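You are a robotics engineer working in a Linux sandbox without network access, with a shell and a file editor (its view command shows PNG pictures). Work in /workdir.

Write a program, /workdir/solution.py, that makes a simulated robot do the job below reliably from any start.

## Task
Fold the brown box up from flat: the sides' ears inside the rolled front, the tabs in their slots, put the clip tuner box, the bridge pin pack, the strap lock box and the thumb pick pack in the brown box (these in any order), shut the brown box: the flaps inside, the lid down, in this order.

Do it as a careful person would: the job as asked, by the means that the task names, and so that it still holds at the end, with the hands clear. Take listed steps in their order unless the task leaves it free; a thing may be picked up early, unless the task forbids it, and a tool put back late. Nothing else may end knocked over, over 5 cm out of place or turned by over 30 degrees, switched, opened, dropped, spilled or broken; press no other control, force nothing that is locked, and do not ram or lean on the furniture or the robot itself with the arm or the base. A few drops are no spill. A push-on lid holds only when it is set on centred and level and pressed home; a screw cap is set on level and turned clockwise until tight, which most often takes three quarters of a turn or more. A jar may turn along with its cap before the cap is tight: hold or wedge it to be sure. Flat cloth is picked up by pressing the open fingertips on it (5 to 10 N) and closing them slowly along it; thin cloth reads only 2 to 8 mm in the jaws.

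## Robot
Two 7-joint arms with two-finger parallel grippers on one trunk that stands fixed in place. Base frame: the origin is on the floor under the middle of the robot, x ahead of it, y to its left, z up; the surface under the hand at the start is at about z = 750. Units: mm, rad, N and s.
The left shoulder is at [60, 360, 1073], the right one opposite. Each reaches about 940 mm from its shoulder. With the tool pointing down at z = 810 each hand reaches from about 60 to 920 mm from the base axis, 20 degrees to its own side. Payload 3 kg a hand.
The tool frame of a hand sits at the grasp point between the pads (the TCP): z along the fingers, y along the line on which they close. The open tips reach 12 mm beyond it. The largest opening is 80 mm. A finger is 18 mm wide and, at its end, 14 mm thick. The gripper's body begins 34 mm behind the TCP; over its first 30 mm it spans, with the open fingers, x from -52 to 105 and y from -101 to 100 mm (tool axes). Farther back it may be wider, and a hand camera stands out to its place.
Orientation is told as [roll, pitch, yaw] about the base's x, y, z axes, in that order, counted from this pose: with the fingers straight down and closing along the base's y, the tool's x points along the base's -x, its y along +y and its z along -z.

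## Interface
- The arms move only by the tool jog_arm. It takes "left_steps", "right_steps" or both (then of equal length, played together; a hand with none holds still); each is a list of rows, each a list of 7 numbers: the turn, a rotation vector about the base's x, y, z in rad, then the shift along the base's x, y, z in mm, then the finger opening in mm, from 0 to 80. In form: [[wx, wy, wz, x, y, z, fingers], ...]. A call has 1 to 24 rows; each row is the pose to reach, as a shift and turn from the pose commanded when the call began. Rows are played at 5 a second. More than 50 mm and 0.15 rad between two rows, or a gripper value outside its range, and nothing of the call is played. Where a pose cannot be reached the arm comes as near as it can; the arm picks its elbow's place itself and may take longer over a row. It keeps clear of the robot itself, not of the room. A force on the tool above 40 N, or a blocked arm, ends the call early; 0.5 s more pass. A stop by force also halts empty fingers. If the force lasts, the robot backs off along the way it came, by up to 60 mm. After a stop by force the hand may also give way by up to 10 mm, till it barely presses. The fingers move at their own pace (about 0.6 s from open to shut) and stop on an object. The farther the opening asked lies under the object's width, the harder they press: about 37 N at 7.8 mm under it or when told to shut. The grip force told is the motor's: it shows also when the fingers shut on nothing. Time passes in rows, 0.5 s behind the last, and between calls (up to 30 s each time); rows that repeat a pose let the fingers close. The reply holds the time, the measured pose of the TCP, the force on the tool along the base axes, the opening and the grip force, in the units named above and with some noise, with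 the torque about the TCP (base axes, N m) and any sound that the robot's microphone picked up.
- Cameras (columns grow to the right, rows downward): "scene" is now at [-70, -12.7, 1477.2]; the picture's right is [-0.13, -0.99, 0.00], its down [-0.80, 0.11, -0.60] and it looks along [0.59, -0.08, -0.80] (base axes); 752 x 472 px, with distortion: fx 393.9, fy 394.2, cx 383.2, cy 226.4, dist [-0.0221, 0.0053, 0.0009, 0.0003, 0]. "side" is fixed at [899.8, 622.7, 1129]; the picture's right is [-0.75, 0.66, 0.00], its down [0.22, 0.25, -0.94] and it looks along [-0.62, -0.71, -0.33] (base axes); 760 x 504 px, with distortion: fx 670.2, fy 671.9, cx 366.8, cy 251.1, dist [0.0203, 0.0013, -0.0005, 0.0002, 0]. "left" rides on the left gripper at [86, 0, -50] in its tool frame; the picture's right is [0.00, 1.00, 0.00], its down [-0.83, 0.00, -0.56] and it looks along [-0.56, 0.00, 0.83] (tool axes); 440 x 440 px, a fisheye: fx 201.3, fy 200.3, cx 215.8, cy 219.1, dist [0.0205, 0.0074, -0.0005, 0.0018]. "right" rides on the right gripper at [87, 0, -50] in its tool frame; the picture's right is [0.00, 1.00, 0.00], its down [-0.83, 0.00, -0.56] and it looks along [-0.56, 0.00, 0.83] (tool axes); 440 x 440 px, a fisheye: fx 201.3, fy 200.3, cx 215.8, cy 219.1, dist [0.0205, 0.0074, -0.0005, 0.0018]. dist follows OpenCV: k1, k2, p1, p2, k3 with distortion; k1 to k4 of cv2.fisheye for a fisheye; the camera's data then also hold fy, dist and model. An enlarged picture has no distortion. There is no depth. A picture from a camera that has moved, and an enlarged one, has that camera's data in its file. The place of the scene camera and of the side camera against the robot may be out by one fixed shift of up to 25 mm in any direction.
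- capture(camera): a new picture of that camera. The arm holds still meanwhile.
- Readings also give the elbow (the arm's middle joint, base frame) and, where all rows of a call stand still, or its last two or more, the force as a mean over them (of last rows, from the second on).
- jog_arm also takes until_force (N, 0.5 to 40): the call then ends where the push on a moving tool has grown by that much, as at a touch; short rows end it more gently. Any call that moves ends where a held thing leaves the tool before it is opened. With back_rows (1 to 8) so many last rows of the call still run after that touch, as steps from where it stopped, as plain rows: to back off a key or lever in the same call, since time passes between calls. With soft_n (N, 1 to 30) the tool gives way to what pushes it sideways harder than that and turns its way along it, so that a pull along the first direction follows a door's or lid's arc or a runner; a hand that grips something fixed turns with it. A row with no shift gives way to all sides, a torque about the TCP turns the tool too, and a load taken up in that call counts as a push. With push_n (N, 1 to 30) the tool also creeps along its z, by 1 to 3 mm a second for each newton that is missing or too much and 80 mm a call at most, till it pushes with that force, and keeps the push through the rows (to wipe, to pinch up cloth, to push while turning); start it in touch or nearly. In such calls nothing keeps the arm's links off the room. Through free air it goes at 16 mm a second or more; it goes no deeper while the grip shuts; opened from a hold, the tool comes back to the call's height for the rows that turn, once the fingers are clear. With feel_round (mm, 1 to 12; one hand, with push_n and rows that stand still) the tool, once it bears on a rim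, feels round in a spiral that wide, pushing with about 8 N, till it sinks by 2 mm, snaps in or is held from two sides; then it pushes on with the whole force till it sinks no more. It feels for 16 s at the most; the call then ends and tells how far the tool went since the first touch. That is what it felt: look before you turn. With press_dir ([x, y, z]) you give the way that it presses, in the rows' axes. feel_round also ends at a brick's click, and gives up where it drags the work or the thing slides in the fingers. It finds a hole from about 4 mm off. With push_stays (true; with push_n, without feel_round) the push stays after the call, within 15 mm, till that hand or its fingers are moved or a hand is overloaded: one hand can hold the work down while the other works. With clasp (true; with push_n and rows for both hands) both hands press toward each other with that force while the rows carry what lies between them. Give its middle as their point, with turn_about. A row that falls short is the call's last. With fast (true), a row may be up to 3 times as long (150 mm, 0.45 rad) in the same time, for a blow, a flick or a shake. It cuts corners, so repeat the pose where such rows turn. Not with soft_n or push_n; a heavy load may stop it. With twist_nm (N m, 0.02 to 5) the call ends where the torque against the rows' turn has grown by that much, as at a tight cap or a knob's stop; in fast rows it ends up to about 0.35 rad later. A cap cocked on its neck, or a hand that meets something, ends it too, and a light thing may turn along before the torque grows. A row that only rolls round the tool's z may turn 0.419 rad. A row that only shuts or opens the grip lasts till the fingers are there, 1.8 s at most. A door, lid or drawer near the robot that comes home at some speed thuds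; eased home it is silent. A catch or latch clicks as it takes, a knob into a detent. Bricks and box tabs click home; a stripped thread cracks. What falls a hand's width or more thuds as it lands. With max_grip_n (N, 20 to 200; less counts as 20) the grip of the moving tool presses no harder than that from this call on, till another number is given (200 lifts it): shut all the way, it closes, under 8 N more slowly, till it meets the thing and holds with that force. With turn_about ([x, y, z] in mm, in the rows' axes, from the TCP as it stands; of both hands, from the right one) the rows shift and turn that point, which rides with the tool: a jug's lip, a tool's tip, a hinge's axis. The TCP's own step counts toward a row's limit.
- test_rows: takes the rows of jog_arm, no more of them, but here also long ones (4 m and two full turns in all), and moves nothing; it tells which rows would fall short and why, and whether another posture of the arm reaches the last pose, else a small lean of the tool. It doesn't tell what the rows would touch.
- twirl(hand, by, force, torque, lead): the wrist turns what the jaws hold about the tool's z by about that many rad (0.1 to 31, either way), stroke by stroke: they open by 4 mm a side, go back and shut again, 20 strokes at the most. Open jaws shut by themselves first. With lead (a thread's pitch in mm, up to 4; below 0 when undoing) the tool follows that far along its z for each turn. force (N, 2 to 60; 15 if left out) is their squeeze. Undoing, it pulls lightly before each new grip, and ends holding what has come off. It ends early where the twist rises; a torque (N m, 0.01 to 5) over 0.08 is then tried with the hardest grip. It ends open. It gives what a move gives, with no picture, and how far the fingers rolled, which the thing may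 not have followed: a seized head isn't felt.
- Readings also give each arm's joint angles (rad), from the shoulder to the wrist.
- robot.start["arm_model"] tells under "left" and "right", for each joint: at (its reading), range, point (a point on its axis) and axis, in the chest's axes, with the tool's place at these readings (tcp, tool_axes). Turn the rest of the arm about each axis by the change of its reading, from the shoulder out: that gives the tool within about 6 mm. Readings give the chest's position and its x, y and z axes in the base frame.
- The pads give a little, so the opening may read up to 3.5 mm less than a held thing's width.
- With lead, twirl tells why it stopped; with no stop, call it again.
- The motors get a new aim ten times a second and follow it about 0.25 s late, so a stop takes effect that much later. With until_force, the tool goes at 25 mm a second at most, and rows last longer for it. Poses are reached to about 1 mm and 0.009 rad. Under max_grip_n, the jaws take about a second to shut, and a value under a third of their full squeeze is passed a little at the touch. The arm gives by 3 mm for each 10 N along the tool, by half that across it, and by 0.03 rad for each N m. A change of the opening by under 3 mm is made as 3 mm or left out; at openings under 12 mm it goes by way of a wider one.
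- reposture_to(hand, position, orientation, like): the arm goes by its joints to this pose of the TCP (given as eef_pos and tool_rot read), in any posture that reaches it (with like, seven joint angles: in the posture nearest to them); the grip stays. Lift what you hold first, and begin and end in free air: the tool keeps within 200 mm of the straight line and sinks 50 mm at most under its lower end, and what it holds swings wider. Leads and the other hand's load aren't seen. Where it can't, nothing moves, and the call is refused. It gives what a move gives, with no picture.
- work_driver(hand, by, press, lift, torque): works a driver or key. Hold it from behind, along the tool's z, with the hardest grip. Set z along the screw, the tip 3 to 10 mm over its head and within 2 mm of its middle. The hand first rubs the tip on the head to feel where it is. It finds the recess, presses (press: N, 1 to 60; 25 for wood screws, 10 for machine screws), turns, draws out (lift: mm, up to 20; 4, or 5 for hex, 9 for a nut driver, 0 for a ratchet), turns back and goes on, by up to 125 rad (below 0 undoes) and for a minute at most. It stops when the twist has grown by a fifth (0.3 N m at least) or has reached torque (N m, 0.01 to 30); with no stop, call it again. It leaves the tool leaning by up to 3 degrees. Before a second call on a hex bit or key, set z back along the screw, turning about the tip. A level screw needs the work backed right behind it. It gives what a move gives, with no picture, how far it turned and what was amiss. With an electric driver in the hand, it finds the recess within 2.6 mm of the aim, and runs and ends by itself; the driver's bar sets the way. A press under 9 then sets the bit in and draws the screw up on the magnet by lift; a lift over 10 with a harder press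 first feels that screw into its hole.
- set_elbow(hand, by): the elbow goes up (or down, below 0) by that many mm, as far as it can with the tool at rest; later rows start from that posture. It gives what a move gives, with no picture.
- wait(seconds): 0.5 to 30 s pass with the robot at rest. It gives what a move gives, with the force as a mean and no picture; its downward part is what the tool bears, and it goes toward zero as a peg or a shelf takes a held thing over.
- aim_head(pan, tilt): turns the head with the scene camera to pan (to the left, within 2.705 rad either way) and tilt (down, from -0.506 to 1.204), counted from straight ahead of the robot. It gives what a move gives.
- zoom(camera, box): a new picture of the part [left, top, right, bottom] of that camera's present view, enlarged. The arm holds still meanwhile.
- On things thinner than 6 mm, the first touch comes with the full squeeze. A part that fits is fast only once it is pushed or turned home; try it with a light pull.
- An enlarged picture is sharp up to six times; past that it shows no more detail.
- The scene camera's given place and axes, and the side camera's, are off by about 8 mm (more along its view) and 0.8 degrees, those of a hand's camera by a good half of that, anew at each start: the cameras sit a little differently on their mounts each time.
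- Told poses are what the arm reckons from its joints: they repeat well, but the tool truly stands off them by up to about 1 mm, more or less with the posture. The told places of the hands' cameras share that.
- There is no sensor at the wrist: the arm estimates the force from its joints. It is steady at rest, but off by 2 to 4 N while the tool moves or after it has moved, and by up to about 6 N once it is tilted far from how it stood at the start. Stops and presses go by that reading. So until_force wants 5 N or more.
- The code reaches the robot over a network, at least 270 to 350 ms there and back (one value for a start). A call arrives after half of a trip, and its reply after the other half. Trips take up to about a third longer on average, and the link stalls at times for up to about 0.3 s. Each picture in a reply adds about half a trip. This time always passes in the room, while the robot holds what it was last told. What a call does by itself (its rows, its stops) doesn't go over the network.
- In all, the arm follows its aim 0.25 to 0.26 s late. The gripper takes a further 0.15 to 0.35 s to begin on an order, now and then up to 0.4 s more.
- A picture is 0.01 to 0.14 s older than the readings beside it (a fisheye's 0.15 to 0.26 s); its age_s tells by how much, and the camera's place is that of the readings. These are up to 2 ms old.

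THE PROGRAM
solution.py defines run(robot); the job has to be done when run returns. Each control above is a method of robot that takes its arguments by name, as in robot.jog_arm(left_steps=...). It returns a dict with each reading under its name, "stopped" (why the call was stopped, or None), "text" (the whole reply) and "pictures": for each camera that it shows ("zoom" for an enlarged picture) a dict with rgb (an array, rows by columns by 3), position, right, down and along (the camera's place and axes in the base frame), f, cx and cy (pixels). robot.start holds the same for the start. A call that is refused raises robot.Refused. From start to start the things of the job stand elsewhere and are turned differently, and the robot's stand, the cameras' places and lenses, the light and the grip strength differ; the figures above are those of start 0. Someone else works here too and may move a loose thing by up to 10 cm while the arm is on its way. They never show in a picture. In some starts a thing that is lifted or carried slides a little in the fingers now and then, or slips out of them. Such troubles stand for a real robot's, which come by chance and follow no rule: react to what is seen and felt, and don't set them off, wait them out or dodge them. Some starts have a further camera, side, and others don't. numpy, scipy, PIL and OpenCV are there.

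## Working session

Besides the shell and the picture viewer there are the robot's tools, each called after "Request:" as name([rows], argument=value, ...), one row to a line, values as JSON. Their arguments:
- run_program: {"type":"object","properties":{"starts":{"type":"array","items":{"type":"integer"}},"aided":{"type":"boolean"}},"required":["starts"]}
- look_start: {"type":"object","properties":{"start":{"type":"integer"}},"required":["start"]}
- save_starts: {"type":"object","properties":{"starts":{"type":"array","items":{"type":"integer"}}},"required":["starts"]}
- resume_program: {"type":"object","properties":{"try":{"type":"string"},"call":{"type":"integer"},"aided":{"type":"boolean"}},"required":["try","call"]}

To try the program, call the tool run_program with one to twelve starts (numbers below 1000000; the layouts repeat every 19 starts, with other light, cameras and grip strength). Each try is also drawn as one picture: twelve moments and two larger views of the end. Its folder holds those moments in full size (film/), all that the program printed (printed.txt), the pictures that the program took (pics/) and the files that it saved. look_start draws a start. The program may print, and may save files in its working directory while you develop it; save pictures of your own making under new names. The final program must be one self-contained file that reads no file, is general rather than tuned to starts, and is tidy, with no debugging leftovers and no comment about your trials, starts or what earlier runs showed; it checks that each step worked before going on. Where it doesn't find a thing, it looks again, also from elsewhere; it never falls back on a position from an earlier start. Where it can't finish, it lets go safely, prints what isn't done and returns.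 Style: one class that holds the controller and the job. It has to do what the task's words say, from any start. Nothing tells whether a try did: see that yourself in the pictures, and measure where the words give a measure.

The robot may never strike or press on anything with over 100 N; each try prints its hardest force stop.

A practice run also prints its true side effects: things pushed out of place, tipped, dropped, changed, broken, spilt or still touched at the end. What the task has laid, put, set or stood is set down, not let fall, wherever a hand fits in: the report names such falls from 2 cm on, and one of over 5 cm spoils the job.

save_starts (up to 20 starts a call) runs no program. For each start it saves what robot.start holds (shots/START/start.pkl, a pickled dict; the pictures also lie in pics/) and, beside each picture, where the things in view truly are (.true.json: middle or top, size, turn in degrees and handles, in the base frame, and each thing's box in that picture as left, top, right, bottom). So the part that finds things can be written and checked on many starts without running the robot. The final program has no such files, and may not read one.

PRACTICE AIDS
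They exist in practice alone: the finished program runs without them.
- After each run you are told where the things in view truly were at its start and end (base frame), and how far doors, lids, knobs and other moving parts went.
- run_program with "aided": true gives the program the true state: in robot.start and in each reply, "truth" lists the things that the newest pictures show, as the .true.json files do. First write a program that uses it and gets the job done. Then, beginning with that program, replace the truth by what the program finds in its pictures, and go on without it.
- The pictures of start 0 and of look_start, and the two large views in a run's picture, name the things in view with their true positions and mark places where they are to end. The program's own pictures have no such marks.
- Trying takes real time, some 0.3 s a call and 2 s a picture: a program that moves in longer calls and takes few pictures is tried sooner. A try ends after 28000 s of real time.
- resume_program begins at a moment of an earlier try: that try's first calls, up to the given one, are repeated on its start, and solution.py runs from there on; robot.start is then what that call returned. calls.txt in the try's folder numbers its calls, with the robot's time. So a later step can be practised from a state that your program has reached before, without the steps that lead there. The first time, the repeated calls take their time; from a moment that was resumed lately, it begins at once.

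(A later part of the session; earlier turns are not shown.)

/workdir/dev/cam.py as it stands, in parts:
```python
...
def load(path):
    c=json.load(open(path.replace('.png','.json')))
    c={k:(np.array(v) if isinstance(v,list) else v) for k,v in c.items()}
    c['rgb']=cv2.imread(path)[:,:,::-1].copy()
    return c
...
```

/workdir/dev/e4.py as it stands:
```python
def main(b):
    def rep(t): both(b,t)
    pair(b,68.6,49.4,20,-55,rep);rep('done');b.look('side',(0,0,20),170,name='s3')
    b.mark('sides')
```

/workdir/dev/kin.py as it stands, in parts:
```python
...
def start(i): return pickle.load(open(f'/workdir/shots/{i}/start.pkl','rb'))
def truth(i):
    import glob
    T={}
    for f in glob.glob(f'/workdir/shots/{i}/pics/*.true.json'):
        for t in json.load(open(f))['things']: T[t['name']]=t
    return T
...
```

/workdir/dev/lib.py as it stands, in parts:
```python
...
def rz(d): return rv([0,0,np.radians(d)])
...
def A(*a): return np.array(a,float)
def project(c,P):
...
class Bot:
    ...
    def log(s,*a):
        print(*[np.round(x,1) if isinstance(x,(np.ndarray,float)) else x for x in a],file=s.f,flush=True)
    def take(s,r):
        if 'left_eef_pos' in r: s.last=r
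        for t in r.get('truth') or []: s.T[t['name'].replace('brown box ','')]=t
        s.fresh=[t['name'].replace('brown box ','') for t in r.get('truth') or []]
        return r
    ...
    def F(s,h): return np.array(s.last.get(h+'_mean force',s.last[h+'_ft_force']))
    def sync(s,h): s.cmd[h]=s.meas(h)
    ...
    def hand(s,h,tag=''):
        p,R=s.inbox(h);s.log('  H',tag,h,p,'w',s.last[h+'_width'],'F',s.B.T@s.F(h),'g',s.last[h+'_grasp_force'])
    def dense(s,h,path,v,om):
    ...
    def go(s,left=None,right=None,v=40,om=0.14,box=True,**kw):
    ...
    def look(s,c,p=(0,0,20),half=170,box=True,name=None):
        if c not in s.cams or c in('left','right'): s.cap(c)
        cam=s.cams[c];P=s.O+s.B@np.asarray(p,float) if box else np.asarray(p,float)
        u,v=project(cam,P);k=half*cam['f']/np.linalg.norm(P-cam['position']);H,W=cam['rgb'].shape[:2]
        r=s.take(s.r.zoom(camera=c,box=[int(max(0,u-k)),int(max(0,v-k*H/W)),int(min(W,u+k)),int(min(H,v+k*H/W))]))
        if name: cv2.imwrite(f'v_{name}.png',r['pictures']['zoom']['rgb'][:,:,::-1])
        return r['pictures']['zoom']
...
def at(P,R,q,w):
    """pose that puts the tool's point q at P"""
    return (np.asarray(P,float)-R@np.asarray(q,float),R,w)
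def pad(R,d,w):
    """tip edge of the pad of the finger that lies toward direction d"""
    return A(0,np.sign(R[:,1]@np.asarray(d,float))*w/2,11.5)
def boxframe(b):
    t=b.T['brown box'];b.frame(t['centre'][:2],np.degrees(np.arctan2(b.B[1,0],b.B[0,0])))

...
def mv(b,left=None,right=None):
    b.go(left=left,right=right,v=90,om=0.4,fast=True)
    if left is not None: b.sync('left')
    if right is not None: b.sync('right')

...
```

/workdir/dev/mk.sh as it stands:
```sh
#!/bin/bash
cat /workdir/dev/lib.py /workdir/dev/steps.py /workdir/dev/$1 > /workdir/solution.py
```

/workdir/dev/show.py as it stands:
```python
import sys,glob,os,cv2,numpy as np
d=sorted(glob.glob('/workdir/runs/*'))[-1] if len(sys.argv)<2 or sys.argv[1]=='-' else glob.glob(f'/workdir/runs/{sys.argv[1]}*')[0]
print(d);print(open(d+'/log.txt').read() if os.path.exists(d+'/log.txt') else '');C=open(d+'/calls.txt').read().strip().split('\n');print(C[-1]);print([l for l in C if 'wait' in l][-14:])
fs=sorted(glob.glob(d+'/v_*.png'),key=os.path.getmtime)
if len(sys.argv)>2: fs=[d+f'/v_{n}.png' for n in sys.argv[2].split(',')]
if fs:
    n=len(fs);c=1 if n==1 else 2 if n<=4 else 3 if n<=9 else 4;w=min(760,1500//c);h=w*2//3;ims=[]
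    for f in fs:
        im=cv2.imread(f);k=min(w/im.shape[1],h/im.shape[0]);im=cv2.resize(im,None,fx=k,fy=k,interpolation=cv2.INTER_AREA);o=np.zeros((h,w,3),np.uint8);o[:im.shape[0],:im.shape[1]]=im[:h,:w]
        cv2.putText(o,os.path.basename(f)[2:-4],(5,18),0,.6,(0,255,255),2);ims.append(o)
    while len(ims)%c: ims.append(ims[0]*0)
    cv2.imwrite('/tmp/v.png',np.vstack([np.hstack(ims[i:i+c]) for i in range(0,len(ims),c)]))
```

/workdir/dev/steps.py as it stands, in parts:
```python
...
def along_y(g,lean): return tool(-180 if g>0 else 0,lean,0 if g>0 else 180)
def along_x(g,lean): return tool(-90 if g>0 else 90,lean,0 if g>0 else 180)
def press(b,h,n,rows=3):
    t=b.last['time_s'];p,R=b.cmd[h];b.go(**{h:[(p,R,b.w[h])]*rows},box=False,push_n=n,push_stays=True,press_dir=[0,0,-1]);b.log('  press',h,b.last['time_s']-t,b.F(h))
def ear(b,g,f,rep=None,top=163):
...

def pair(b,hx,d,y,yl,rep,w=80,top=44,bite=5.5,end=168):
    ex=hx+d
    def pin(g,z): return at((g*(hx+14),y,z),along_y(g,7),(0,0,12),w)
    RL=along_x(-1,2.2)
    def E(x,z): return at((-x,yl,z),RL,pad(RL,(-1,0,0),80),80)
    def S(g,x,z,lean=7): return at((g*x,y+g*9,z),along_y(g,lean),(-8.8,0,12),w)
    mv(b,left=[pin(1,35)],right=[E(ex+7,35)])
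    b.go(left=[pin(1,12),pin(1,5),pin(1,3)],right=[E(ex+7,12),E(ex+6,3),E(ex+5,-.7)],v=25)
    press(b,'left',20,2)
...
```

View /workdir/start0/pics/000_scene.png

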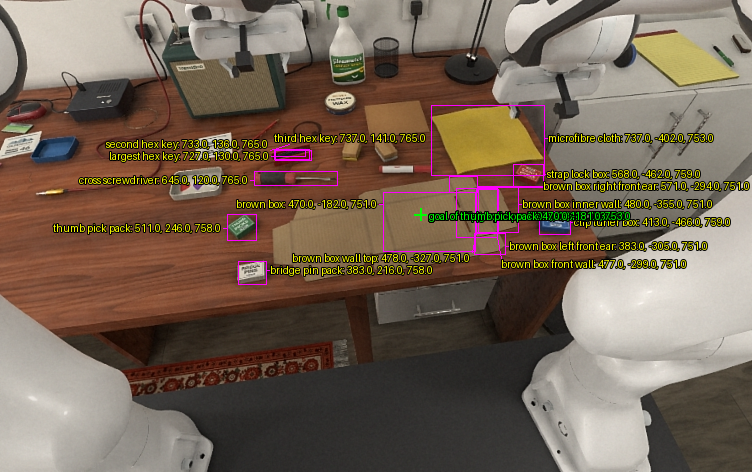

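```bash
cd /workdir; cat dev/e5.py; ls runs; python3 - <<'E'
import json,glob
f=sorted(glob.glob('shots/0/**/*scene.true.json',recursive=True))[0]
T=json.load(open(f))
for t in (T if isinstance(T,list) else T.get('things',T)):
    if 'brown' in t['name'] or 'pack' in t['name'] or 'box' in t['name']: print(json.dumps(t)[:420])
E
```

```text
def main(b):
    b.strict=False
    hx,ex,y,yl=68.6,118,20,-55
    def pin(g,z): return at((g*(hx+14),y,z),along_y(g,7),(0,0,12),80)
    RL=along_x(-1,2.2)
    def E(x,z): return at((-x,yl,z),RL,pad(RL,(-1,0,0),80),80)
    def err(t):
        o=[]
        for h in('left','right'):
            p,Rm=b.meas(h);o+=[h,b.B.T@(p-b.cmd[h][0]),np.degrees(b.B.T@lg(Rm@b.cmd[h][1].T)),b.B.T@b.F(h)]
        b.log(b.last['time_s'],t,*o,b.last['right_wrist_torque'])
    mv(b,left=[pin(1,35)],right=[E(ex+7,35)])
    b.go(left=[pin(1,12),pin(1,5),pin(1,3)],right=[E(ex+7,12),E(ex+6,3),E(ex+5,-.7)],v=25);err('down')
    press(b,'left',20,2);err('press');b.mark('p')
    for x in(2,0,-2,-4,-5.5): b.go(right=[E(ex+x,-.7)]);err(x)
    b.go(right=[E(ex+5,-.7)]);err('back')
    b.go(right=[E(ex,-.7),E(ex-5.5,-.7),E(ex-5.5,-.7)]);err('fast')
    b.log(b.last['text'])
002_start0
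003_start0
004_start0
005_start0
006_start0
007_start0
008_start0
009_start0
010_start0
011_start0
012_start0
013_start0
014_start0
015_start0
016_start0
017_start0
018_start0
019_start0
020_start0
{"name": "brown box", "centre": [470.0, -182.0, 751.0], "size": [138.0, 183.0, 3.0], "yaw": 3.0, "tilt": 0, "foot_top_z": [750.0, 753.0], "box": [383, 192, 475, 251]}
{"name": "clip tuner box", "centre": [413.0, -466.0, 759.0], "size": [62.0, 45.0, 18.0], "yaw": -106.0, "tilt": 0, "foot_top_z": [750.0, 768.0], "box": [539, 211, 570, 234]}
{"name": "brown box inside", "top": [470.0, -181.0, 753.0], "size": [111.0, 146.0], "yaw": 3.0}
{"name": "bridge pin pack", "centre": [383.0, 216.0, 758.0], "size": [55.0, 36.0, 16.0], "yaw": -86.0, "tilt": 0, "foot_top_z": [750.0, 766.0], "box": [238, 261, 266, 284]}
{"name": "strap lock box", "centre": [568.0, -462.0, 759.0], "size": [56.0, 42.0, 18.0], "yaw": 48.0, "tilt": 0, "foot_top_z": [750.0, 768.0], "box": [513, 164, 543, 187]}
{"name": "thumb pick pack", "centre": [511.0, 246.0, 758.0], "size": [50.0, 40.0, 17.0], "yaw": -52.0, "tilt": 0, "foot_top_z": [750.0, 767.0], "box": [227, 214, 256, 240]}
{"name": "brown box inner wall", "centre": [480.0, -355.0, 751.0], "handles": [[481.0, -372.0, 751.0]], "moves": "turns", "axis": [-1.0, -0.06, 0.0], "pivot": [479.0, -330.0, 751.0], "now": 0.0, "shut_open": [90.0, 0.0], "box": [478, 187, 518, 232]}
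{"name": "brown box wall top", "centre": [478.0, -327.0, 751.0], "moves": "turns", "axis": [-1.0, -0.06, 0.0], "pivot": [478.0, -324.0, 751.0], "now": -0.0, "shut_open": [90.0, 0.0], "box": [476, 189, 498, 232]}
{"name": "brown box right front ear", "centre": [571.0, -294.0, 751.0], "handles": [[568.0, -317.0, 751.0]], "moves": "turns", "axis": [-1.0, -0.06, 0.0], "pivot": [570.0, -265.0, 751.0], "now": -0.0, "shut_open": [90.0, 0.0], "box": [449, 176, 477, 192]}
{"name": "brown box front wall", "centre": [477.0, -299.0, 751.0], "moves": "turns", "axis": [-1.0, -0.06, 0.0], "pivot": [475.0, -274.0, 751.0], "now": -0.0, "shut_open": [90.0, 0.0], "box": [456, 188, 497, 237]}
{"name": "brown box left front ear", "centre": [383.0, -305.0, 751.0], "handles": [[394.0, -327.0, 751.0]], "moves": "turns", "axis": [-1.0, -0.06, 0.0], "pivot": [381.0, -276.0, 751.0], "now": -0.0, "shut_open": [90.0, 0.0], "box": [474, 233, 505, 254]}
```

```bash
cd /workdir/dev; python3 show.py 020; python3 show.py 018; cat kin.py
```

```text
/workdir/runs/020_start0
resumed uns/015_start0/cmd.pkl 7.3
10.5 down left [-0.7 -0.4  1.4] [ 0.1 -0.4  0. ] [0.7 0.5 4.2] right [1.  0.4 1.6] [-0.   0.3  0.1] [-0.8 -0.3  7.6] [-0.16, 0.3, 0.19]
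  press left 1.2 [-2.9  3.3 15.3]
11.7 press left [0. 0. 0.] [0. 0. 0.] [-2.7  3.4 15.3] right [1.  0.4 1.6] [-0.   0.3  0.1] [-0.2 -0.3  7.2] [-0.14, 0.24, 0.22]
MARK p t 13.0
14.1 2 left [ 0.2 -0.2 -0.1] [0. 0. 0.] [-3.1  3.9 20.6] right [-0.1  0.4  1.7] [-0.   0.4  0.1] [-3.6  1.1  8.1] [-0.12, 0.19, 0.09]
15.1 0 left [ 0.2 -0.2 -0.1] [0. 0. 0.] [-2.9  3.8 20.7] right [-0.4  0.4  1.9] [ 0.   0.4 -0. ] [-2.6  1.2  7.8] [-0.19, 0.25, 0.0]
16.1 -2 left [ 0.2 -0.2  0. ] [0. 0. 0.] [-2.4  3.5 20. ] right [-2.3  0.4  1.8] [ 0.   0.4 -0. ] [-8.2  1.9  8.6] [-0.16, 0.23, 0.0]
17.2 -4 left [ 0.9 -0.5  0. ] [ 0.  -0.1  0.1] [-2.4  3.6 20.5] right [-3.2  0.2  1.7] [-0.1  0.5  0.1] [-11.8  -0.4   9.9] [-0.18, 0.07, 0.01]
18.2 -5.5 left [ 1.7 -0.5  0.1] [ 0.  -0.1  0.1] [-0.5  1.7 19.4] right [-3.6 -0.2  1.7] [-0.1  0.5  0.1] [-13.   -0.4  10.6] [-0.15, 0.09, 0.02]
19.2 back left [ 1.7 -0.5  0. ] [ 0.  -0.1  0.1] [-1.4  2.6 20.1] right [ 3.  -0.   2.1] [-0.   0.   0.1] [ 5.5 -1.6  5.4] [0.01, 0.23, 0.09]
20.6 fast left [ 2.2 -0.5 -0.2] [-0.1 -0.2  0.2] [ 1.1  1.1 18.9] right [-3.1  0.2  1.6] [-0.1  0.5  0.1] [-10.4  -0.1   9.1] [-0.08, 0.1, 0.01]
time_s: 20.6
left_eef_pos: [554.9, -158.4, 765.9]
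left_tool_rot: [0.002, -0.108, -3.079]
left_ft_force: [1.0, 1.2, 18.9]
left_still pressing with: 20
left_wrist_torque: [0.09, -0.06, 0.16]
left_width: 80.0
left_grasp_force: 0.1
left_joint angles: [0.403, 1.073, 0.534, 1.332, -0.483, 0.948, -2.066]
left_elbow: [330.1, 199.0, 1161.9]
right_eef_pos: [397.3, -241.2, 763.9]
right_tool_rot: [-0.03, 0.002, 1.632]
right_ft_force: [-10.4, -0.7, 9.1]
right_wrist_torque: [-0.08, 0.1, 0.01]
right_width: 80.0
right_grasp_force: 0.2
right_joint angles: [0.297, 0.304, -0.024, 2.808, -0.291, 0.0, -1.068]
right_elbow: [226.1, -311.1, 1350.1]
right joints allow a turn about the tool's z of: [3.665, -3.316]
chest position: [-0.6, 0.2, 1073.1]
chest axes: [[1.0, 0.0, 0.0006], [0.0, 1.0, -0.0002], [-0.0006, 0.0002, 1.0]]
head pan, tilt: [-0.134, 0.932]

14 20.6 s jog_arm
['3 7.3 s wait', '7 13.0 s wait']
/workdir/runs/018_start0
resumed uns/015_start0/cmd.pkl 7.3
  press left 1.2 [-2.   2.1 14.3]
  ! stopped in row 3 (right hand): the force on the tool passed its limit at 40 N (the readings are from after the 
  S ABORT rsi=-0 lsi=0 lfrea=0 rbaea=0 frwa=0 wato=-0 bawa=0 rfrea=0 inwa=-0 box[ 1. -1.  1.] y3.0 t0
  H  left [84.8 18.6 16.4] w 80.0 F [ 1.1 -0.7  1.5] g 0.0
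  H  right [-77.7 -54.4  14. ] w 80.0 F [-2.1 -0.9  2.3] g 0.0

8 12.8 s zoom
['3 7.3 s wait']
import pickle,json,numpy as np
from lib import *
def start(i): return pickle.load(open(f'/workdir/shots/{i}/start.pkl','rb'))
def truth(i):
    import glob
    T={}
    for f in glob.glob(f'/workdir/shots/{i}/pics/*.true.json'):
        for t in json.load(open(f))['things']: T[t['name']]=t
    return T
class Arm:
    def __init__(s,S,h):
        m=S['arm_model'][h];s.m=m;J=m['joints'];s.at=np.array([j['at'] for j in J]);s.rng=np.array([j['range'] for j in J]);s.pt=np.array([j['point'] for j in J]);s.ax=np.array([j['axis'] for j in J]);s.ax/=np.linalg.norm(s.ax,axis=1)[:,None]
        s.tcp=np.array(m['tcp']);s.R=np.array(m['tool_axes']).T;s.C=np.array(S['chest position']);s.CA=np.array(S['chest axes']).T
    def fk(s,q):
        R=s.CA;t=s.C;P=[];Z=[]
        for k in range(7):
            P.append(R@s.pt[k]+t);Z.append(R@s.ax[k]);Q=rv(s.ax[k]*(q[k]-s.at[k]));t=t+R@(s.pt[k]-Q@s.pt[k]);R=R@Q
        p=R@s.tcp+t;J=np.array([[*np.cross(z,p-o)/300,*z] for o,z in zip(P,Z)]).T
        return p,R@s.R,J,np.array(P)
    def ik(s,q,p,R,n=60):
        for i in range(n):
            a,Q,J,_=s.fk(q);e=np.r_[(p-a)/300,lg(R@Q.T)];k=np.linalg.norm(e)
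            if k<1e-4: break
            q=q+J.T@np.linalg.solve(J@J.T+1e-3*np.eye(6),e*min(1,.2/k))
        return q,k
```

```bash
cd /workdir/dev; python3 - <<'E'
import re
s=open('lib.py').read()
s=s.replace("""'F',s.B.T@s.F(h),'g',s.last[h+'_grasp_force'])""","""'F',s.B.T@s.F(h),'q56',s.last[h+'_joint angles'][4:6])""")
open('lib.py','w').write(s)
E
./mk.sh e4.py; ls ../runs/018_start0 ../runs/018_start0/film; cat ../runs/018_start0/calls.txt
```

```text
../runs/018_start0:
calls.txt
film
film.png
log.txt
pics
printed.txt
solution.py
v_abort.png

../runs/018_start0/film:
00_0s.png
01_0s.png
02_5s.png
03_5s.png
04_5s.png
05_5s.png
06_11s.png
07_11s.png
08_11s.png
09_11s.png
10_13s.png
11_13s.png
1 5.4 s jog_arm
2 5.8 s zoom
3 7.3 s wait
4 8.4 s jog_arm
5 9.9 s jog_arm
6 11.1 s jog_arm
7 12.5 s jog_arm
8 12.8 s zoom
```

Request:
resume_program(try="015_start0", call=3, aided=true)

```text
start 0: the program ran to its end; ended at 13 s after 5 calls; force stops 1, the hardest at 40 N; side effects: order box right side is still touched; picture: runs/021_start0/film.png
truly, at the start (base frame, mm): brown box middle [470.0, -182.0, 751.0], turned 3.0 degrees; clip tuner box middle [413.0, -466.0, 759.0], turned -106.0 degrees; brown box inside top [470.0, -181.0, 753.0], turned 3.0 degrees; bridge pin pack middle [383.0, 216.0, 758.0], turned -86.0 degrees; strap lock box middle [568.0, -462.0, 759.0], turned 48.0 degrees; thumb pick pack middle [511.0, 246.0, 758.0], turned -52.0 degrees; brown box inner wall middle [480.0, -355.0, 751.0], turned to 0.0 degrees (shut 90.0, open 0.0); brown box wall top middle [478.0, -327.0, 751.0], turned to -0.0 degrees (shut 90.0, open 0.0); brown box right front ear middle [571.0, -294.0, 751.0], turned to -0.0 degrees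 (shut 90.0, open 0.0); brown box front wall middle [477.0, -299.0, 751.0], turned to -0.0 degrees (shut 90.0, open 0.0); cross screwdriver middle [645.0, 120.0, 765.0], turned -97.0 degrees; brown box left front ear middle [383.0, -305.0, 751.0], turned to -0.0 degrees (shut 90.0, open 0.0); largest hex key middle [727.0, 130.0, 765.0], turned to -0.0 degrees (shut 0.0, open 180.0); microfibre cloth middle [737.0, -402.0, 753.0], its own corners [[602.0, -290.0, 753.0], [623.0, -528.0, 754.0], [864.0, -509.0, 753.0], [843.0, -271.0, 753.0]], 100% lying open; second hex key middle [733.0, 136.0, 765.0], turned to -0.0 degrees (shut 0.0, open 180.0); third hex key middle [737.0, 141.0, 765.0], turned to -0.0 degrees (shut 0.0, open 180.0)
truly, at the end (base frame, mm): brown box middle [471.0, -183.0, 751.0], turned 3.0 degrees; clip tuner box middle [413.0, -466.0, 759.0], turned -106.0 degrees; brown box inside top [471.0, -181.0, 753.0], turned 3.0 degrees; bridge pin pack middle [383.0, 216.0, 758.0], turned -86.0 degrees; strap lock box middle [568.0, -462.0, 759.0], turned 48.0 degrees; thumb pick pack middle [511.0, 246.0, 758.0], turned -52.0 degrees; brown box right side middle [565.0, -177.0, 751.0], turned to -0.0 degrees (shut 90.0, open 0.0); brown box left side middle [377.0, -189.0, 752.0], turned to 0.0 degrees (shut 90.0, open 0.0); brown box left front ear middle [384.0, -306.0, 752.0], turned to 0.0 degrees (shut 90.0, open 0.0); marker pen middle [635.0, -160.0, 759.0], turned -99.0 degrees; brown box right back ear middle [558.0, -61.0, 752.0], turned to 0.2 degrees (shut 90.0, open 0.0); brown box front wall middle [478.0, -300.0, 752.0], turned to 0.0 degrees (shut 90.0, open 0.0); brown box wall top middle [480.0, -328.0, 752.0], turned to -0.0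 degrees (shut 90.0, open 0.0); brown box back wall middle [464.0, -67.0, 751.0], turned to 0.0 degrees (shut 90.0, open 0.0); brown box right front ear middle [572.0, -295.0, 752.0], turned to 0.1 degrees (shut 90.0, open 0.0); brown box inner wall middle [481.0, -356.0, 752.0], turned to -0.0 degrees (shut 90.0, open 0.0)
truly, parts that move: brown box inner wall turns from 90 (shut) to 0 (open) degrees: 0 at the start, 0 to 0 on the way, -0 at the end; brown box wall top turns from 90 (shut) to 0 (open) degrees: -0 at the start, -0 to -0 on the way, -0 at the end; brown box right front ear turns from 90 (shut) to 0 (open) degrees: -0 at the start, -0 to 0.1 on the way, 0.1 at the end; brown box front wall turns from 90 (shut) to 0 (open) degrees: -0 at the start, -0 to -0 on the way, 0 at the end; brown box left front ear turns from 90 (shut) to 0 (open) degrees: -0 at the start, -0 to -0 on the way, 0 at the end; largest hex key turns from 0 (shut) to 180 (open) degrees: -0 at the start, -0 to -0 on the way, -0 at the end; second hex key turns from 0 (shut) to 180 (open) degrees: -0 at the start, -0 to -0 on the way, -0 at the end; third hex key turns from 0 (shut) to 180 (open) degrees: -0 at the start, -0 to -0 on the way, -0 at the end
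```

```bash
cd /workdir/dev; python3 - <<'E'
s=open('steps.py').read()
s=s.replace("""    mv(b,left=[pin(1,35)],right=[E(ex+7,35)])
""","""    mv(b,left=[pin(1,35)],right=[E(ex+7,35)])
    if elbow:
        b.log(b.last['right_elbow'],b.last['right_joint angles']);b.take(b.r.set_elbow(hand='right',by=elbow));b.log(b.last['time_s'],b.last['right_elbow'],b.last['right_joint angles'],b.last['text'][-200:]);b.sync('right')
""").replace("bite=5.5,end=168)","bite=5.5,end=168,elbow=0)")
open('steps.py','w').write(s)
E
sed -i 's/-55,rep)/-55,rep,elbow=-50)/' e4.py; ./mk.sh e4.py
```

```text
(no output)
```

Request:
resume_program(try="015_start0", call=3, aided=true)

```text
start 0: the program ran to its end; ended at 20 s after 8 calls; force stops 1, the hardest at 40 N; side effects: order box right side is still touched; picture: runs/022_start0/film.png
truly, at the start (base frame, mm): brown box middle [470.0, -182.0, 751.0], turned 3.0 degrees; clip tuner box middle [413.0, -466.0, 759.0], turned -106.0 degrees; brown box inside top [470.0, -181.0, 753.0], turned 3.0 degrees; bridge pin pack middle [383.0, 216.0, 758.0], turned -86.0 degrees; strap lock box middle [568.0, -462.0, 759.0], turned 48.0 degrees; thumb pick pack middle [511.0, 246.0, 758.0], turned -52.0 degrees; brown box inner wall middle [480.0, -355.0, 751.0], turned to 0.0 degrees (shut 90.0, open 0.0); brown box wall top middle [478.0, -327.0, 751.0], turned to -0.0 degrees (shut 90.0, open 0.0); brown box right front ear middle [571.0, -294.0, 751.0], turned to -0.0 degrees (shut 90.0, open 0.0); brown box front wall middle [477.0, -299.0, 751.0], turned to -0.0 degrees (shut 90.0, open 0.0); cross screwdriver middle [645.0, 120.0, 765.0], turned -97.0 degrees; brown box left front ear middle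 [383.0, -305.0, 751.0], turned to -0.0 degrees (shut 90.0, open 0.0); largest hex key middle [727.0, 130.0, 765.0], turned to -0.0 degrees (shut 0.0, open 180.0); microfibre cloth middle [737.0, -402.0, 753.0], its own corners [[602.0, -290.0, 753.0], [623.0, -528.0, 754.0], [864.0, -509.0, 753.0], [843.0, -271.0, 753.0]], 100% lying open; second hex key middle [733.0, 136.0, 765.0], turned to -0.0 degrees (shut 0.0, open 180.0); third hex key middle [737.0, 141.0, 765.0], turned to -0.0 degrees (shut 0.0, open 180.0)
truly, at the end (base frame, mm): brown box middle [474.0, -183.0, 752.0], turned 4.0 degrees; clip tuner box middle [413.0, -466.0, 759.0], turned -106.0 degrees; brown box inside top [473.0, -182.0, 753.0], turned 4.0 degrees; bridge pin pack middle [383.0, 216.0, 758.0], turned -86.0 degrees; strap lock box middle [568.0, -462.0, 759.0], turned 48.0 degrees; thumb pick pack middle [511.0, 246.0, 758.0], turned -52.0 degrees; brown box right side middle [568.0, -177.0, 751.0], turned to 0.0 degrees (shut 90.0, open 0.0); brown box left side middle [380.0, -189.0, 752.0], turned to 0.3 degrees (shut 90.0, open 0.0); brown box left front ear middle [387.0, -307.0, 752.0], turned to -0.0 degrees (shut 90.0, open 0.0); marker pen middle [635.0, -160.0, 759.0], turned -99.0 degrees; brown box right back ear middle [560.0, -62.0, 752.0], turned to 0.6 degrees (shut 90.0, open 0.0); brown box front wall middle [481.0, -300.0, 752.0], turned to 0.3 degrees (shut 90.0, open 0.0); brown box wall top middle [483.0, -328.0, 752.0], turned to -0.0 degrees (shut 90.0, open 0.0); brown box back wall middle [466.0, -67.0, 752.0], turned to 0.0 degrees (shut 90.0, open 0.0); brown box right front ear middle [575.0, -295.0, 752.0], turned to 0.1 degrees (shut 90.0, open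 0.0); brown box inner wall middle [485.0, -356.0, 752.0], turned to -0.0 degrees (shut 90.0, open 0.0)
truly, parts that move: brown box inner wall turns from 90 (shut) to 0 (open) degrees: 0 at the start, 0 to 0 on the way, -0 at the end; brown box wall top turns from 90 (shut) to 0 (open) degrees: -0 at the start, -0 to -0 on the way, -0 at the end; brown box right front ear turns from 90 (shut) to 0 (open) degrees: -0 at the start, -0 to 0.1 on the way, 0.1 at the end; brown box front wall turns from 90 (shut) to 0 (open) degrees: -0 at the start, -0 to 0.3 on the way, 0.3 at the end; brown box left front ear turns from 90 (shut) to 0 (open) degrees: -0 at the start, -0.1 to -0 on the way, -0 at the end; largest hex key turns from 0 (shut) to 180 (open) degrees: -0 at the start, -0 to -0 on the way, -0 at the end; second hex key turns from 0 (shut) to 180 (open) degrees: -0 at the start, -0 to -0 on the way, -0 at the end; third hex key turns from 0 (shut) to 180 (open) degrees: -0 at the start, -0 to -0 on the way, -0 at the end
```

```bash
cd /workdir/dev; python3 show.py
```

```text
/workdir/runs/022_start0
resumed uns/015_start0/cmd.pkl 7.3
[183.0, -326.0, 1374.0] [0.234, 0.145, 0.061, 2.882, -0.218, 0.08, -1.121]
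11.1 [212.1, -493.9, 1329.1] [-1.1, 0.527, 1.148, 2.749, -1.353, 0.487, -0.335] 7, -0.335]
right_elbow: [212.1, -493.9, 1329.1]
chest position: [0.1, -0.3, 1073.0]
chest axes: [[1.0, -0.0001, -0.0001], [0.0001, 1.0, 0.0003], [0.0001, -0.0003, 1.0]]
head pan, tilt: [-0.134, 0.932]
  press left 1.2 [-2.3  3.4 14.3]
  S z0 rsi=0 rbaea=1 lsi=0 lfrea=-0 frwa=0 bawa=0 wato=-0 rfrea=0 inwa=-0 box[ 4. -2.  2.] y4.0 t0
  H  left [86.9 18.2 15.9] w 80.0 F [ 0.3  1.6 20. ] q56 [-0.487, 0.944]
  H  right [-60.2 -54.9  81.3] w 80.0 F [-0.5  0.2  0.1] q56 [-1.147, 0.546]
  S z0 rest rsi=0 lsi=0 lfrea=-0 rbaea=1 frwa=0 wato=-0 bawa=0 rfrea=0 inwa=-0 box[ 4. -2.  2.] y4.0 t0
  H  left [86.9 18.2 15.9] w 80.0 F [ 1.7  0.9 19.5] q56 [-0.489, 0.944]
  H  right [-83.5 -55.   14.2] w 80.0 F [-0.8 -0.7  6.4] q56 [-1.513, 0.492]
  ! stopped in row 2 (right hand): the force on the tool passed its limit at 40 N (the readings are from after the 
  S ABORT rsi=0 lsi=0 lfrea=-0 rbaea=1 frwa=0 wato=-0 bawa=0 rfrea=0 inwa=-0 box[ 4. -1.  1.] y4.0 t0
  H  left [87.1 18.1 16.2] w 80.0 F [ 0.9 -2.1  1. ] q56 [-0.489, 0.942]
  H  right [-80.  -54.6  14.4] w 80.0 F [-0.4  0.5  0.2] q56 [-1.499, 0.497]

11 19.6 s zoom
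['3 7.3 s wait']
```

```bash
cd /workdir/runs; for r in 002 003 004 005 006 007; do echo "== $r"; sed -n '/^def main\|^def run/,$p' ${r}_start0/solution.py | head -24 | cut -c1-190; done
```

```text
== 002
def run(robot):
    print(os.getcwd(), os.listdir('.'))
    print([a for a in dir(robot) if not a.startswith('_')])
    r=robot.zoom(camera='scene',box=[260,160,400,290])
    print(r.keys(), {k:v for k,v in r['pictures']['zoom'].items() if k!='rgb'}, r['pictures']['zoom']['rgb'].shape)
    r=robot.zoom(camera='scene',box=[390,160,530,290])
    p=np.array(robot.start['right_eef_pos']); g=np.array([470,-300,900.])
    rows=[[0,0,0,*((g-p)*(i+1)/8),0] for i in range(8)]
    r=robot.jog_arm(right_steps=rows)
    print(r['text']); print(r.keys(), list(r['pictures']))
    print(r.get('truth'))
    r=robot.capture(camera='right')
    print(r['text'])
    r=robot.zoom(camera='right',box=[100,20,340,260])
    print(r['text'], {k:v for k,v in r['pictures']['zoom'].items() if k!='rgb'}, r['pictures']['zoom']['rgb'].shape)
    p=np.array(robot.start['left_eef_pos']); g=np.array([460,80,900.])
    rows=[[0,0,0,*((g-p)*(i+1)/8),80] for i in range(8)]
    r=robot.jog_arm(left_steps=rows)
    r=robot.zoom(camera='left',box=[100,20,340,260])
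    r=robot.zoom(camera='side',box=[0,0,300,220])
    r=robot.wait(seconds=0.5)
    print(r['text'], r.get('truth'))
    r=robot.test_rows(left_steps=[[0,0,0,0,0,-50,80],[0,0,0,900,0,-50,80]])
    print(r)
== 003
def run(robot):
    b=Bot(robot);b.frame()
    c=b.cams['side'];P=c['position']+520*c['along']
    for nm,R,w in(('a',np.stack([c['along'],-c['right'],c['down']],1),40),('b',np.stack([c['right'],c['along'],c['down']],1),40)):
        R=R.copy();R[:,1]=np.cross(R[:,2],R[:,0]);R=Rot.from_matrix(R).as_matrix()
        b.go(left=(P,R,w),box=False);b.wait()
        p,Rm=b.meas('left');b.log(nm,p.tolist(),Rm.tolist(),b.last['left_width'])
        b.look('side',P-15*c['down'],45,False,nm+'1');b.look('side',P-70*c['down'],160,False,nm+'2')
== 004
def run(robot):
    b=Bot(robot);b.frame((470,-182),3.4)
    RL=tool(-90,20,90);RR=tool(90,4,0);q=pad(RR,(1,0,0),80)
    b.go(left=at((0,65,60),RL,(0,0,12),0),right=at((126,-45,60),RR,q,80))
    b.go(left=at((0,65,12),RL,(0,0,12),0),right=at((126,-45,8),RR,q,80))
    b.hand('left');b.hand('right')
    b.go(left=at((0,65,-5),RL,(0,0,12),0),until_force=12,v=2);b.hand('left','pressed')
    b.go(right=at((126,-45,-5),RR,q,80),until_force=5,v=1.5);b.hand('right','table')
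    p,R=b.inbox('right');z=(p+R@q)[2];b.log('z',z)
    b.go(right=at((126,-45,z+1.5),RR,q,80));b.hand('right','free')
    b.go(right=at((110,-45,z+1.5),RR,q,80),until_force=5,v=1.5);b.hand('right','edge')
    p,R=b.inbox('right');e=p+R@q;b.log('edge',e);r=e[0]-68.6-0.5
    def arc(a0,a1,rr): return [at((68.6+rr*np.cos(a),-45,e[2]+rr*np.sin(a)),RR,q,80) for a in np.radians(np.linspace(a0,a1,6))]
    for a in(0,15,30):
        b.go(right=arc(a,a+15,r));b.hand('right',a+15);b.look('side',(60,-45,20),150,name=f'a{a+15}');b.state()
    b.go(right=at((68.6+r*.707+25,-45,r*.707+10),RR,q,80));b.look('side',(60,-45,20),150,name=f'b');b.state('free')
== 005
def run(robot):
    b=Bot(robot);b.frame((470,-182),3.4)
    RL=tool(-90,20,90);RR=tool(90,4,0);q=pad(RR,(1,0,0),80)
    b.go(left=at((0,65,60),RL,(0,0,12),0),right=at((126,-45,60),RR,q,80))
    b.go(left=at((0,65,12),RL,(0,0,12),0),right=at((126,-45,8),RR,q,80))
    b.go(left=at((0,65,0),RL,(0,0,12),0),right=at((126,-45,1.5),RR,q,80),v=3);b.hand('left','pressed');b.hand('right','table')
    for x in(119,117.5,116,114.5):
        b.go(right=at((x,-45,1.5),RR,q,80),v=3);b.hand('right',x)
    r=114.5-68.6
    def arc(a0,a1,rr): return [at((68.6+rr*np.cos(a),-45,1.5+rr*np.sin(a)),RR,q,80) for a in np.radians(np.linspace(a0,a1,6))]
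    for a in(0,15,30):
        b.go(right=arc(a,a+15,r));b.hand('right',a+15);b.hand('left');b.look('side',(60,-45,20),150,name=f'a{a+15}');b.state()
    b.go(right=at((68.6+r*.707+25,-45,r*.707+10),RR,q,80));b.look('side',(60,-45,20),150,name=f'b');b.state('free')
== 006
def run(robot):
    b=Bot(robot);b.frame((470,-182),3.4)
    RL=tool(-90,20,90);RR=tool(90,3,0);q=pad(RR,(1,0,0),80);Y=-15
    b.go(left=at((0,65,60),RL,(0,0,12),80),right=at((126,Y,60),RR,q,80))
    b.go(left=at((0,65,12),RL,(0,0,12),80),right=at((126,Y,8),RR,q,80))
    b.go(left=at((0,65,-3),RL,(0,0,12),80),right=at((126,Y,0.3),RR,q,80),v=3);b.hand('left','pressed');b.hand('right','table')
    for x in(119,116,113.5):
        b.go(right=at((x,Y,0.3),RR,q,80),v=3);b.hand('right',x)
    r=113.5-68.6
    def arc(a0,a1,rr): return [at((68.6+rr*np.cos(a),Y,0.3+rr*np.sin(a)),RR,q,80) for a in np.radians(np.linspace(a0,a1,4))]
    for a0,a in((0,5),(5,10),(10,20),(20,35),(35,50)):
        b.go(right=arc(a0,a,r));b.hand('right',a);b.look('side',(90,Y,20),80,name=f'a{a}');b.state()
    b.go(right=at((68.6+r*.707+25,Y,r*.707+10),RR,q,80));b.look('side',(90,Y,20),80,name=f'b');b.state('free')
== 007
def run(robot):
    b=Bot(robot);b.frame((470,-182),3.4)
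    RL=tool(-90,20,90);RR=tool(90,2.5,0);q=pad(RR,(1,0,0),80);Y=-15
    b.go(left=at((0,65,60),RL,(0,0,12),80),right=at((126,Y,60),RR,q,80))
    b.go(left=at((0,65,12),RL,(0,0,12),80),right=at((126,Y,8),RR,q,80))
    b.go(left=at((0,65,-4),RL,(0,0,12),80),right=at((122,Y,0.3),RR,q,80),v=3);b.hand('left','pressed');b.hand('right','table')
    def P(a,r,dx=0,t=2.5): 
        a=np.radians(a);return at((68.6+r*np.cos(a)+dx,Y,0.3+r*np.sin(a)),tool(90,t,0),q,80)
    path=[P(0,49.5,0),P(0,49.5,-3),P(0,49.5,-6),P(0,49.5,-6)]+[P(a,49,-6,min(20,max(2.5,a))) for a in(5,10,16,23,30,37,45)]
    b.go(right=path);b.hand('right',45);b.look('side',(90,Y,20),80,name=f'a45');b.state()
    b.go(right=[P(55,42,0,20),P(65,38,0,20),P(80,38,-1.5,10),P(90,38,1.5,5)]);b.hand('right',90);b.look('side',(90,Y,20),80,name=f'a90');b.state()
    b.go(right=[P(70,38,0,5),P(50,45,0,5),P(30,60,0,5)]);b.hand('right','free');b.look('side',(90,Y,20),80,name=f'b');b.state('free')
    b.wait(10);b.look('side',(90,Y,20),80);b.state('free 10 s')
```

```bash
cd /workdir/dev; python3 show.py 003 a1,b1 >/dev/null; cp /tmp/v.png /tmp/f.png; python3 - <<'E'
import cv2,numpy as np,pickle
from kin import *
ims=[]
for i in (0,5,6,9,12,16,17,18):
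    S=start(i);c=S['pictures']['scene'];T=truth(i);t=T['brown box'];B=rz(t['yaw']);O=A(*t['centre'][:2],750)
    ys,xs=np.meshgrid(np.arange(480,-380,-2.3),np.arange(260,-300,-2.3))
    P=np.stack([xs,ys,0*xs],-1)@B.T+O
    uv=project(c,P).astype(np.float32)
    im=cv2.remap(c['rgb'],uv[...,0],uv[...,1],1)[:,:,::-1].copy();cv2.putText(im,str(i),(5,20),0,.7,(0,255,255),2);ims.append(im)
cv2.imwrite('/tmp/l.png',np.vstack([np.hstack(ims[:4]),np.hstack(ims[4:])]))
E
```

```text
(no output)
```

View /tmp/f.png

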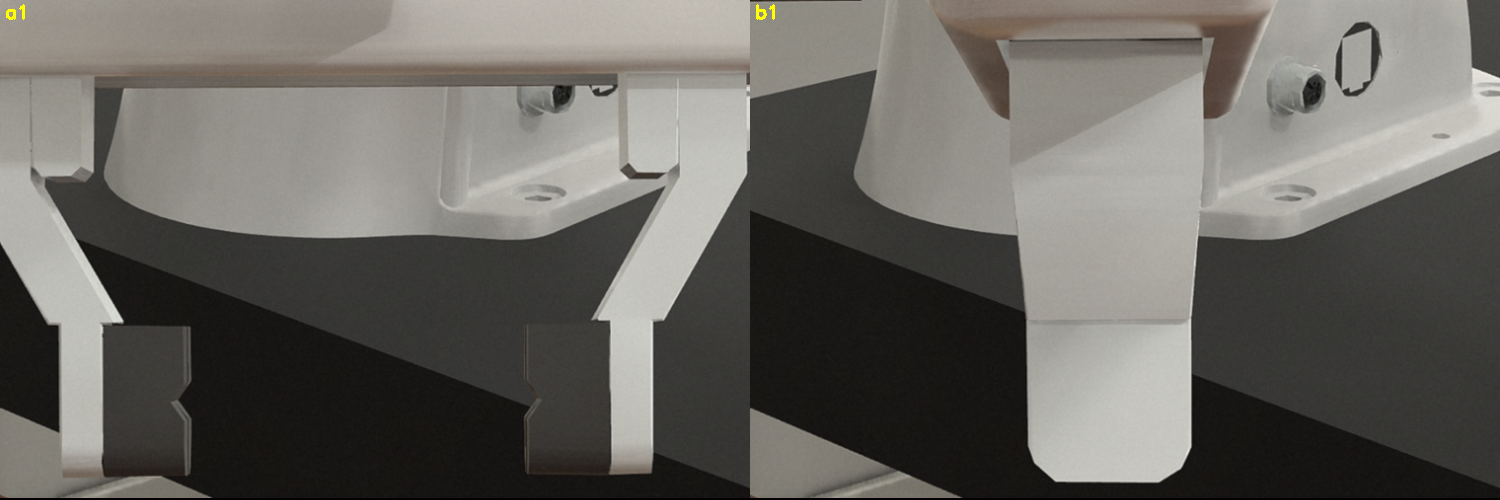

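View /tmp/l.png

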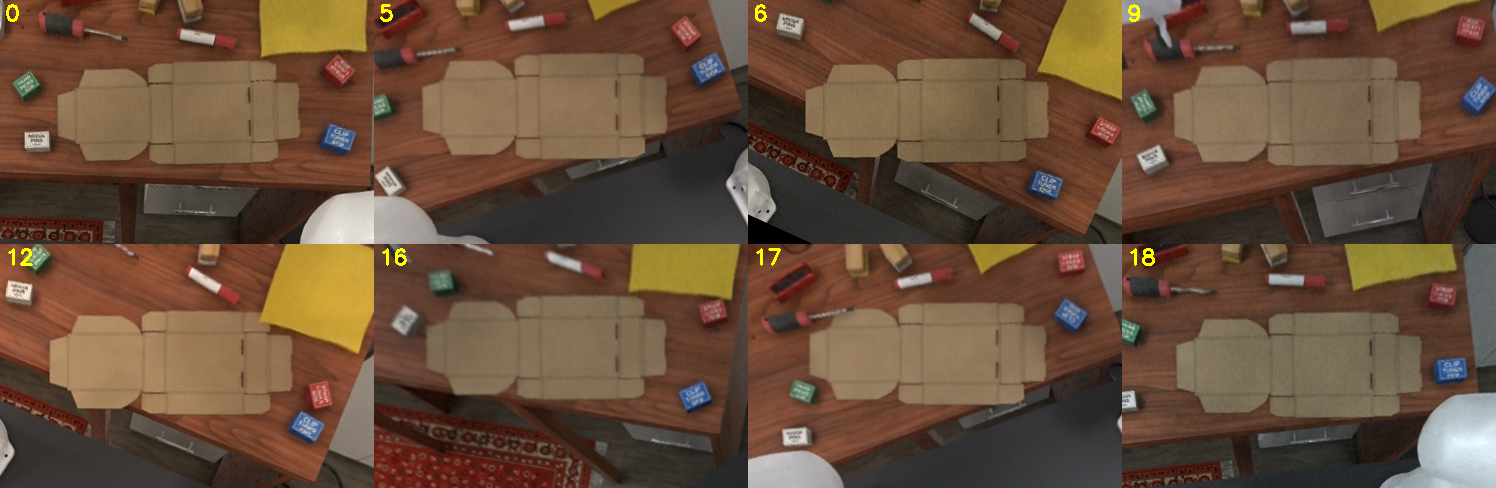

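```bash
cd /workdir/dev; cat > e6.py <<'E'
def main(b):
    b.strict=False
    hx,ex,y,yl=68.6,118,20,-55
    def pin(g,z): return at((g*(hx+14),y,z),along_y(g,7),(0,0,12),80)
    def trial(kind,bite,z,top):
        if kind=='pad':
            RL=along_x(-1,2.2);q=pad(RL,(-1,0,0),80);w=80
        else:
            RL=along_x(-1,-1);w=0;q=pad(RL,(1,0,0),30.6)
        def E(x,z): return at((-x,yl,z),RL,q,w)
        b.go(left=[pin(1,15)],right=[E(ex+6,15)]);b.sync('left');b.sync('right')
        b.go(left=[pin(1,6)],right=[E(ex+6,4),E(ex+5,2.2),E(ex+1,2.2),E(ex-2,2.2),E(ex-2,2.2)],v=25)
        b.O=b.O+b.B@A(2,0,0)
        b.go(left=[pin(1,4),pin(1,3)],right=[E(ex+1,2.2),E(ex+1,z)]);press(b,'left',20,2)
        r=ex+hx-bite
        def C(a,dr=0): t=np.radians(a);return E((r+dr)*np.cos(t)-hx,(r+dr)*np.sin(t))
        b.go(right=[E(ex-bite/3,z),E(ex-bite*2/3,z),E(ex-bite,z),E(ex-bite,z)]+[C(a) for a in(1.5,4,8,top,top)],v=25)
        b.look('side',(0,0,20),170);b.log(kind,bite,z,'rsi',b.T['right side']['now'],'lsi',b.T['left side']['now'],b.B.T@b.F('right'))
        b.go(right=[C(top-2,5),C(top-2,12)],v=40)
        b.go(left=[pin(1,15)]);b.look('side',(0,0,20),170);boxframe(b)
    for k,bite,z in(('pad',2,-.5),('pad',3,-.5),('pad',4,-.5),('pad',3,.7),('pad',3,-2),('back',3,-.5),('back',5,-.5),('pad',1.2,-.5)):
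        trial(k,bite,z,12)
E
./mk.sh e6.py; sed -i "s/^    def press.*//" steps.py; sed -i "s/;b.log('  press',h,b.last\['time_s'\]-t,b.F(h))//" steps.py; ./mk.sh e6.py
```

```text
(no output)
```

Request:
resume_program(try="015_start0", call=3, aided=true)

```text
start 0: the program ran to its end; ended at 98 s after 72 calls; force stops 1, the hardest at 40 N; side effects: order box right side is still touched; picture: runs/023_start0/film.png
truly, at the start (base frame, mm): brown box middle [470.0, -182.0, 751.0], turned 3.0 degrees; clip tuner box middle [413.0, -466.0, 759.0], turned -106.0 degrees; brown box inside top [470.0, -181.0, 753.0], turned 3.0 degrees; bridge pin pack middle [383.0, 216.0, 758.0], turned -86.0 degrees; strap lock box middle [568.0, -462.0, 759.0], turned 48.0 degrees; thumb pick pack middle [511.0, 246.0, 758.0], turned -52.0 degrees; brown box inner wall middle [480.0, -355.0, 751.0], turned to 0.0 degrees (shut 90.0, open 0.0); brown box wall top middle [478.0, -327.0, 751.0], turned to -0.0 degrees (shut 90.0, open 0.0); brown box right front ear middle [571.0, -294.0, 751.0], turned to -0.0 degrees (shut 90.0, open 0.0); brown box front wall middle [477.0, -299.0, 751.0], turned to -0.0 degrees (shut 90.0, open 0.0); cross screwdriver middle [645.0, 120.0, 765.0], turned -97.0 degrees; brown box left front ear middle [383.0, -305.0, 751.0], turned to -0.0 degrees (shut 90.0, open 0.0); largest hex key middle [727.0, 130.0, 765.0], turned to -0.0 degrees (shut 0.0, open 180.0); microfibre cloth middle [737.0, -402.0, 753.0], its own corners [[602.0, -290.0, 753.0], [623.0, -528.0, 754.0], [864.0, -509.0, 753.0], [843.0, -271.0, 753.0]], 100% lying open; second hex key middle [733.0, 136.0, 765.0], turned to -0.0 degrees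 (shut 0.0, open 180.0); third hex key middle [737.0, 141.0, 765.0], turned to -0.0 degrees (shut 0.0, open 180.0)
truly, at the end (base frame, mm): brown box middle [491.0, -181.0, 751.0], turned 7.0 degrees; clip tuner box middle [413.0, -466.0, 759.0], turned -106.0 degrees; brown box inside top [491.0, -179.0, 753.0], turned 7.0 degrees; bridge pin pack middle [383.0, 216.0, 758.0], turned -86.0 degrees; strap lock box middle [568.0, -462.0, 759.0], turned 48.0 degrees; thumb pick pack middle [511.0, 246.0, 758.0], turned -52.0 degrees; brown box right side middle [585.0, -170.0, 751.0], turned to -0.0 degrees (shut 90.0, open 0.0); marker pen middle [635.0, -160.0, 759.0], turned -99.0 degrees; brown box left side middle [397.0, -192.0, 752.0], turned to 0.1 degrees (shut 90.0, open 0.0); brown box left front ear middle [411.0, -308.0, 752.0], turned to 0.0 degrees (shut 90.0, open 0.0); brown box right back ear middle [571.0, -54.0, 752.0], turned to 0.5 degrees (shut 90.0, open 0.0); brown box front wall middle [505.0, -297.0, 752.0], turned to 0.2 degrees (shut 90.0, open 0.0); brown box back wall middle [478.0, -65.0, 751.0], turned to 0.0 degrees (shut 90.0, open 0.0); brown box right front ear middle [598.0, -287.0, 752.0], turned to 0.1 degrees (shut 90.0, open 0.0); brown box wall top middle [508.0, -325.0, 752.0], turned to -0.0 degrees (shut 90.0, open 0.0); felt oiling block middle [712.0, -120.0, 763.0], turned 18.0 degrees
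truly, parts that move: brown box inner wall turns from 90 (shut) to 0 (open) degrees: 0 at the start, 0 to 0 on the way, -0 at the end; brown box wall top turns from 90 (shut) to 0 (open) degrees: -0 at the start, -0 to -0 on the way, -0 at the end; brown box right front ear turns from 90 (shut) to 0 (open) degrees: -0 at the start, -0 to 0.1 on the way, 0.1 at the end; brown box front wall turns from 90 (shut) to 0 (open) degrees: -0 at the start, -0 to 0.6 on the way, 0.2 at the end; brown box left front ear turns from 90 (shut) to 0 (open) degrees: -0 at the start, -0.1 to -0 on the way, 0 at the end; largest hex key turns from 0 (shut) to 180 (open) degrees: -0 at the start, -0 to -0 on the way, -0 at the end; second hex key turns from 0 (shut) to 180 (open) degrees: -0 at the start, -0 to -0 on the way, -0 at the end; third hex key turns from 0 (shut) to 180 (open) degrees: -0 at the start, -0 to -0 on the way, -0 at the end
```

```bash
cd /workdir/dev; python3 show.py
```

```text
/workdir/runs/023_start0
resumed uns/015_start0/cmd.pkl 7.3
pad 2 -0.5 rsi -0.0 lsi 0.1 [ 1.6 -0.8  0. ]
pad 3 -0.5 rsi -0.0 lsi 1.0 [ 0.2 -0.3  0.4]
pad 4 -0.5 rsi 10.3 lsi 2.9 [-6.7 -0.9 -1. ]
pad 3 0.7 rsi -0.0 lsi 0.6 [-0.9 -1.3 -0.7]
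pad 3 -2 rsi -0.0 lsi 0.8 [-0.6 -0.4 -0.8]
back 3 -0.5 rsi -0.0 lsi 0.4 [-0.4 -1.2 -0.8]
  ! stopped in row 4 (right hand): the force on the tool passed its limit at 40 N (the readings are from after the 
back 5 -0.5 rsi 0.0 lsi -0.1 [-1.1  0.1  0.5]
pad 1.2 -0.5 rsi -0.1 lsi 0.1 [0.8 0.1 0. ]

75 97.6 s zoom
['3 7.3 s wait']
```

```bash
cd /workdir/dev; python3 - <<'E'
import cv2,numpy as np,pickle
from kin import *
ims=[]
for i in (0,16,17,9):
    S=start(i);c=S['pictures']['scene'];ims.append(c['rgb'][100:420,:,::-1])
cv2.imwrite('/tmp/l.png',np.vstack([np.hstack(ims[:2]),np.hstack(ims[2:])]))
E
```

```text
(no output)
```

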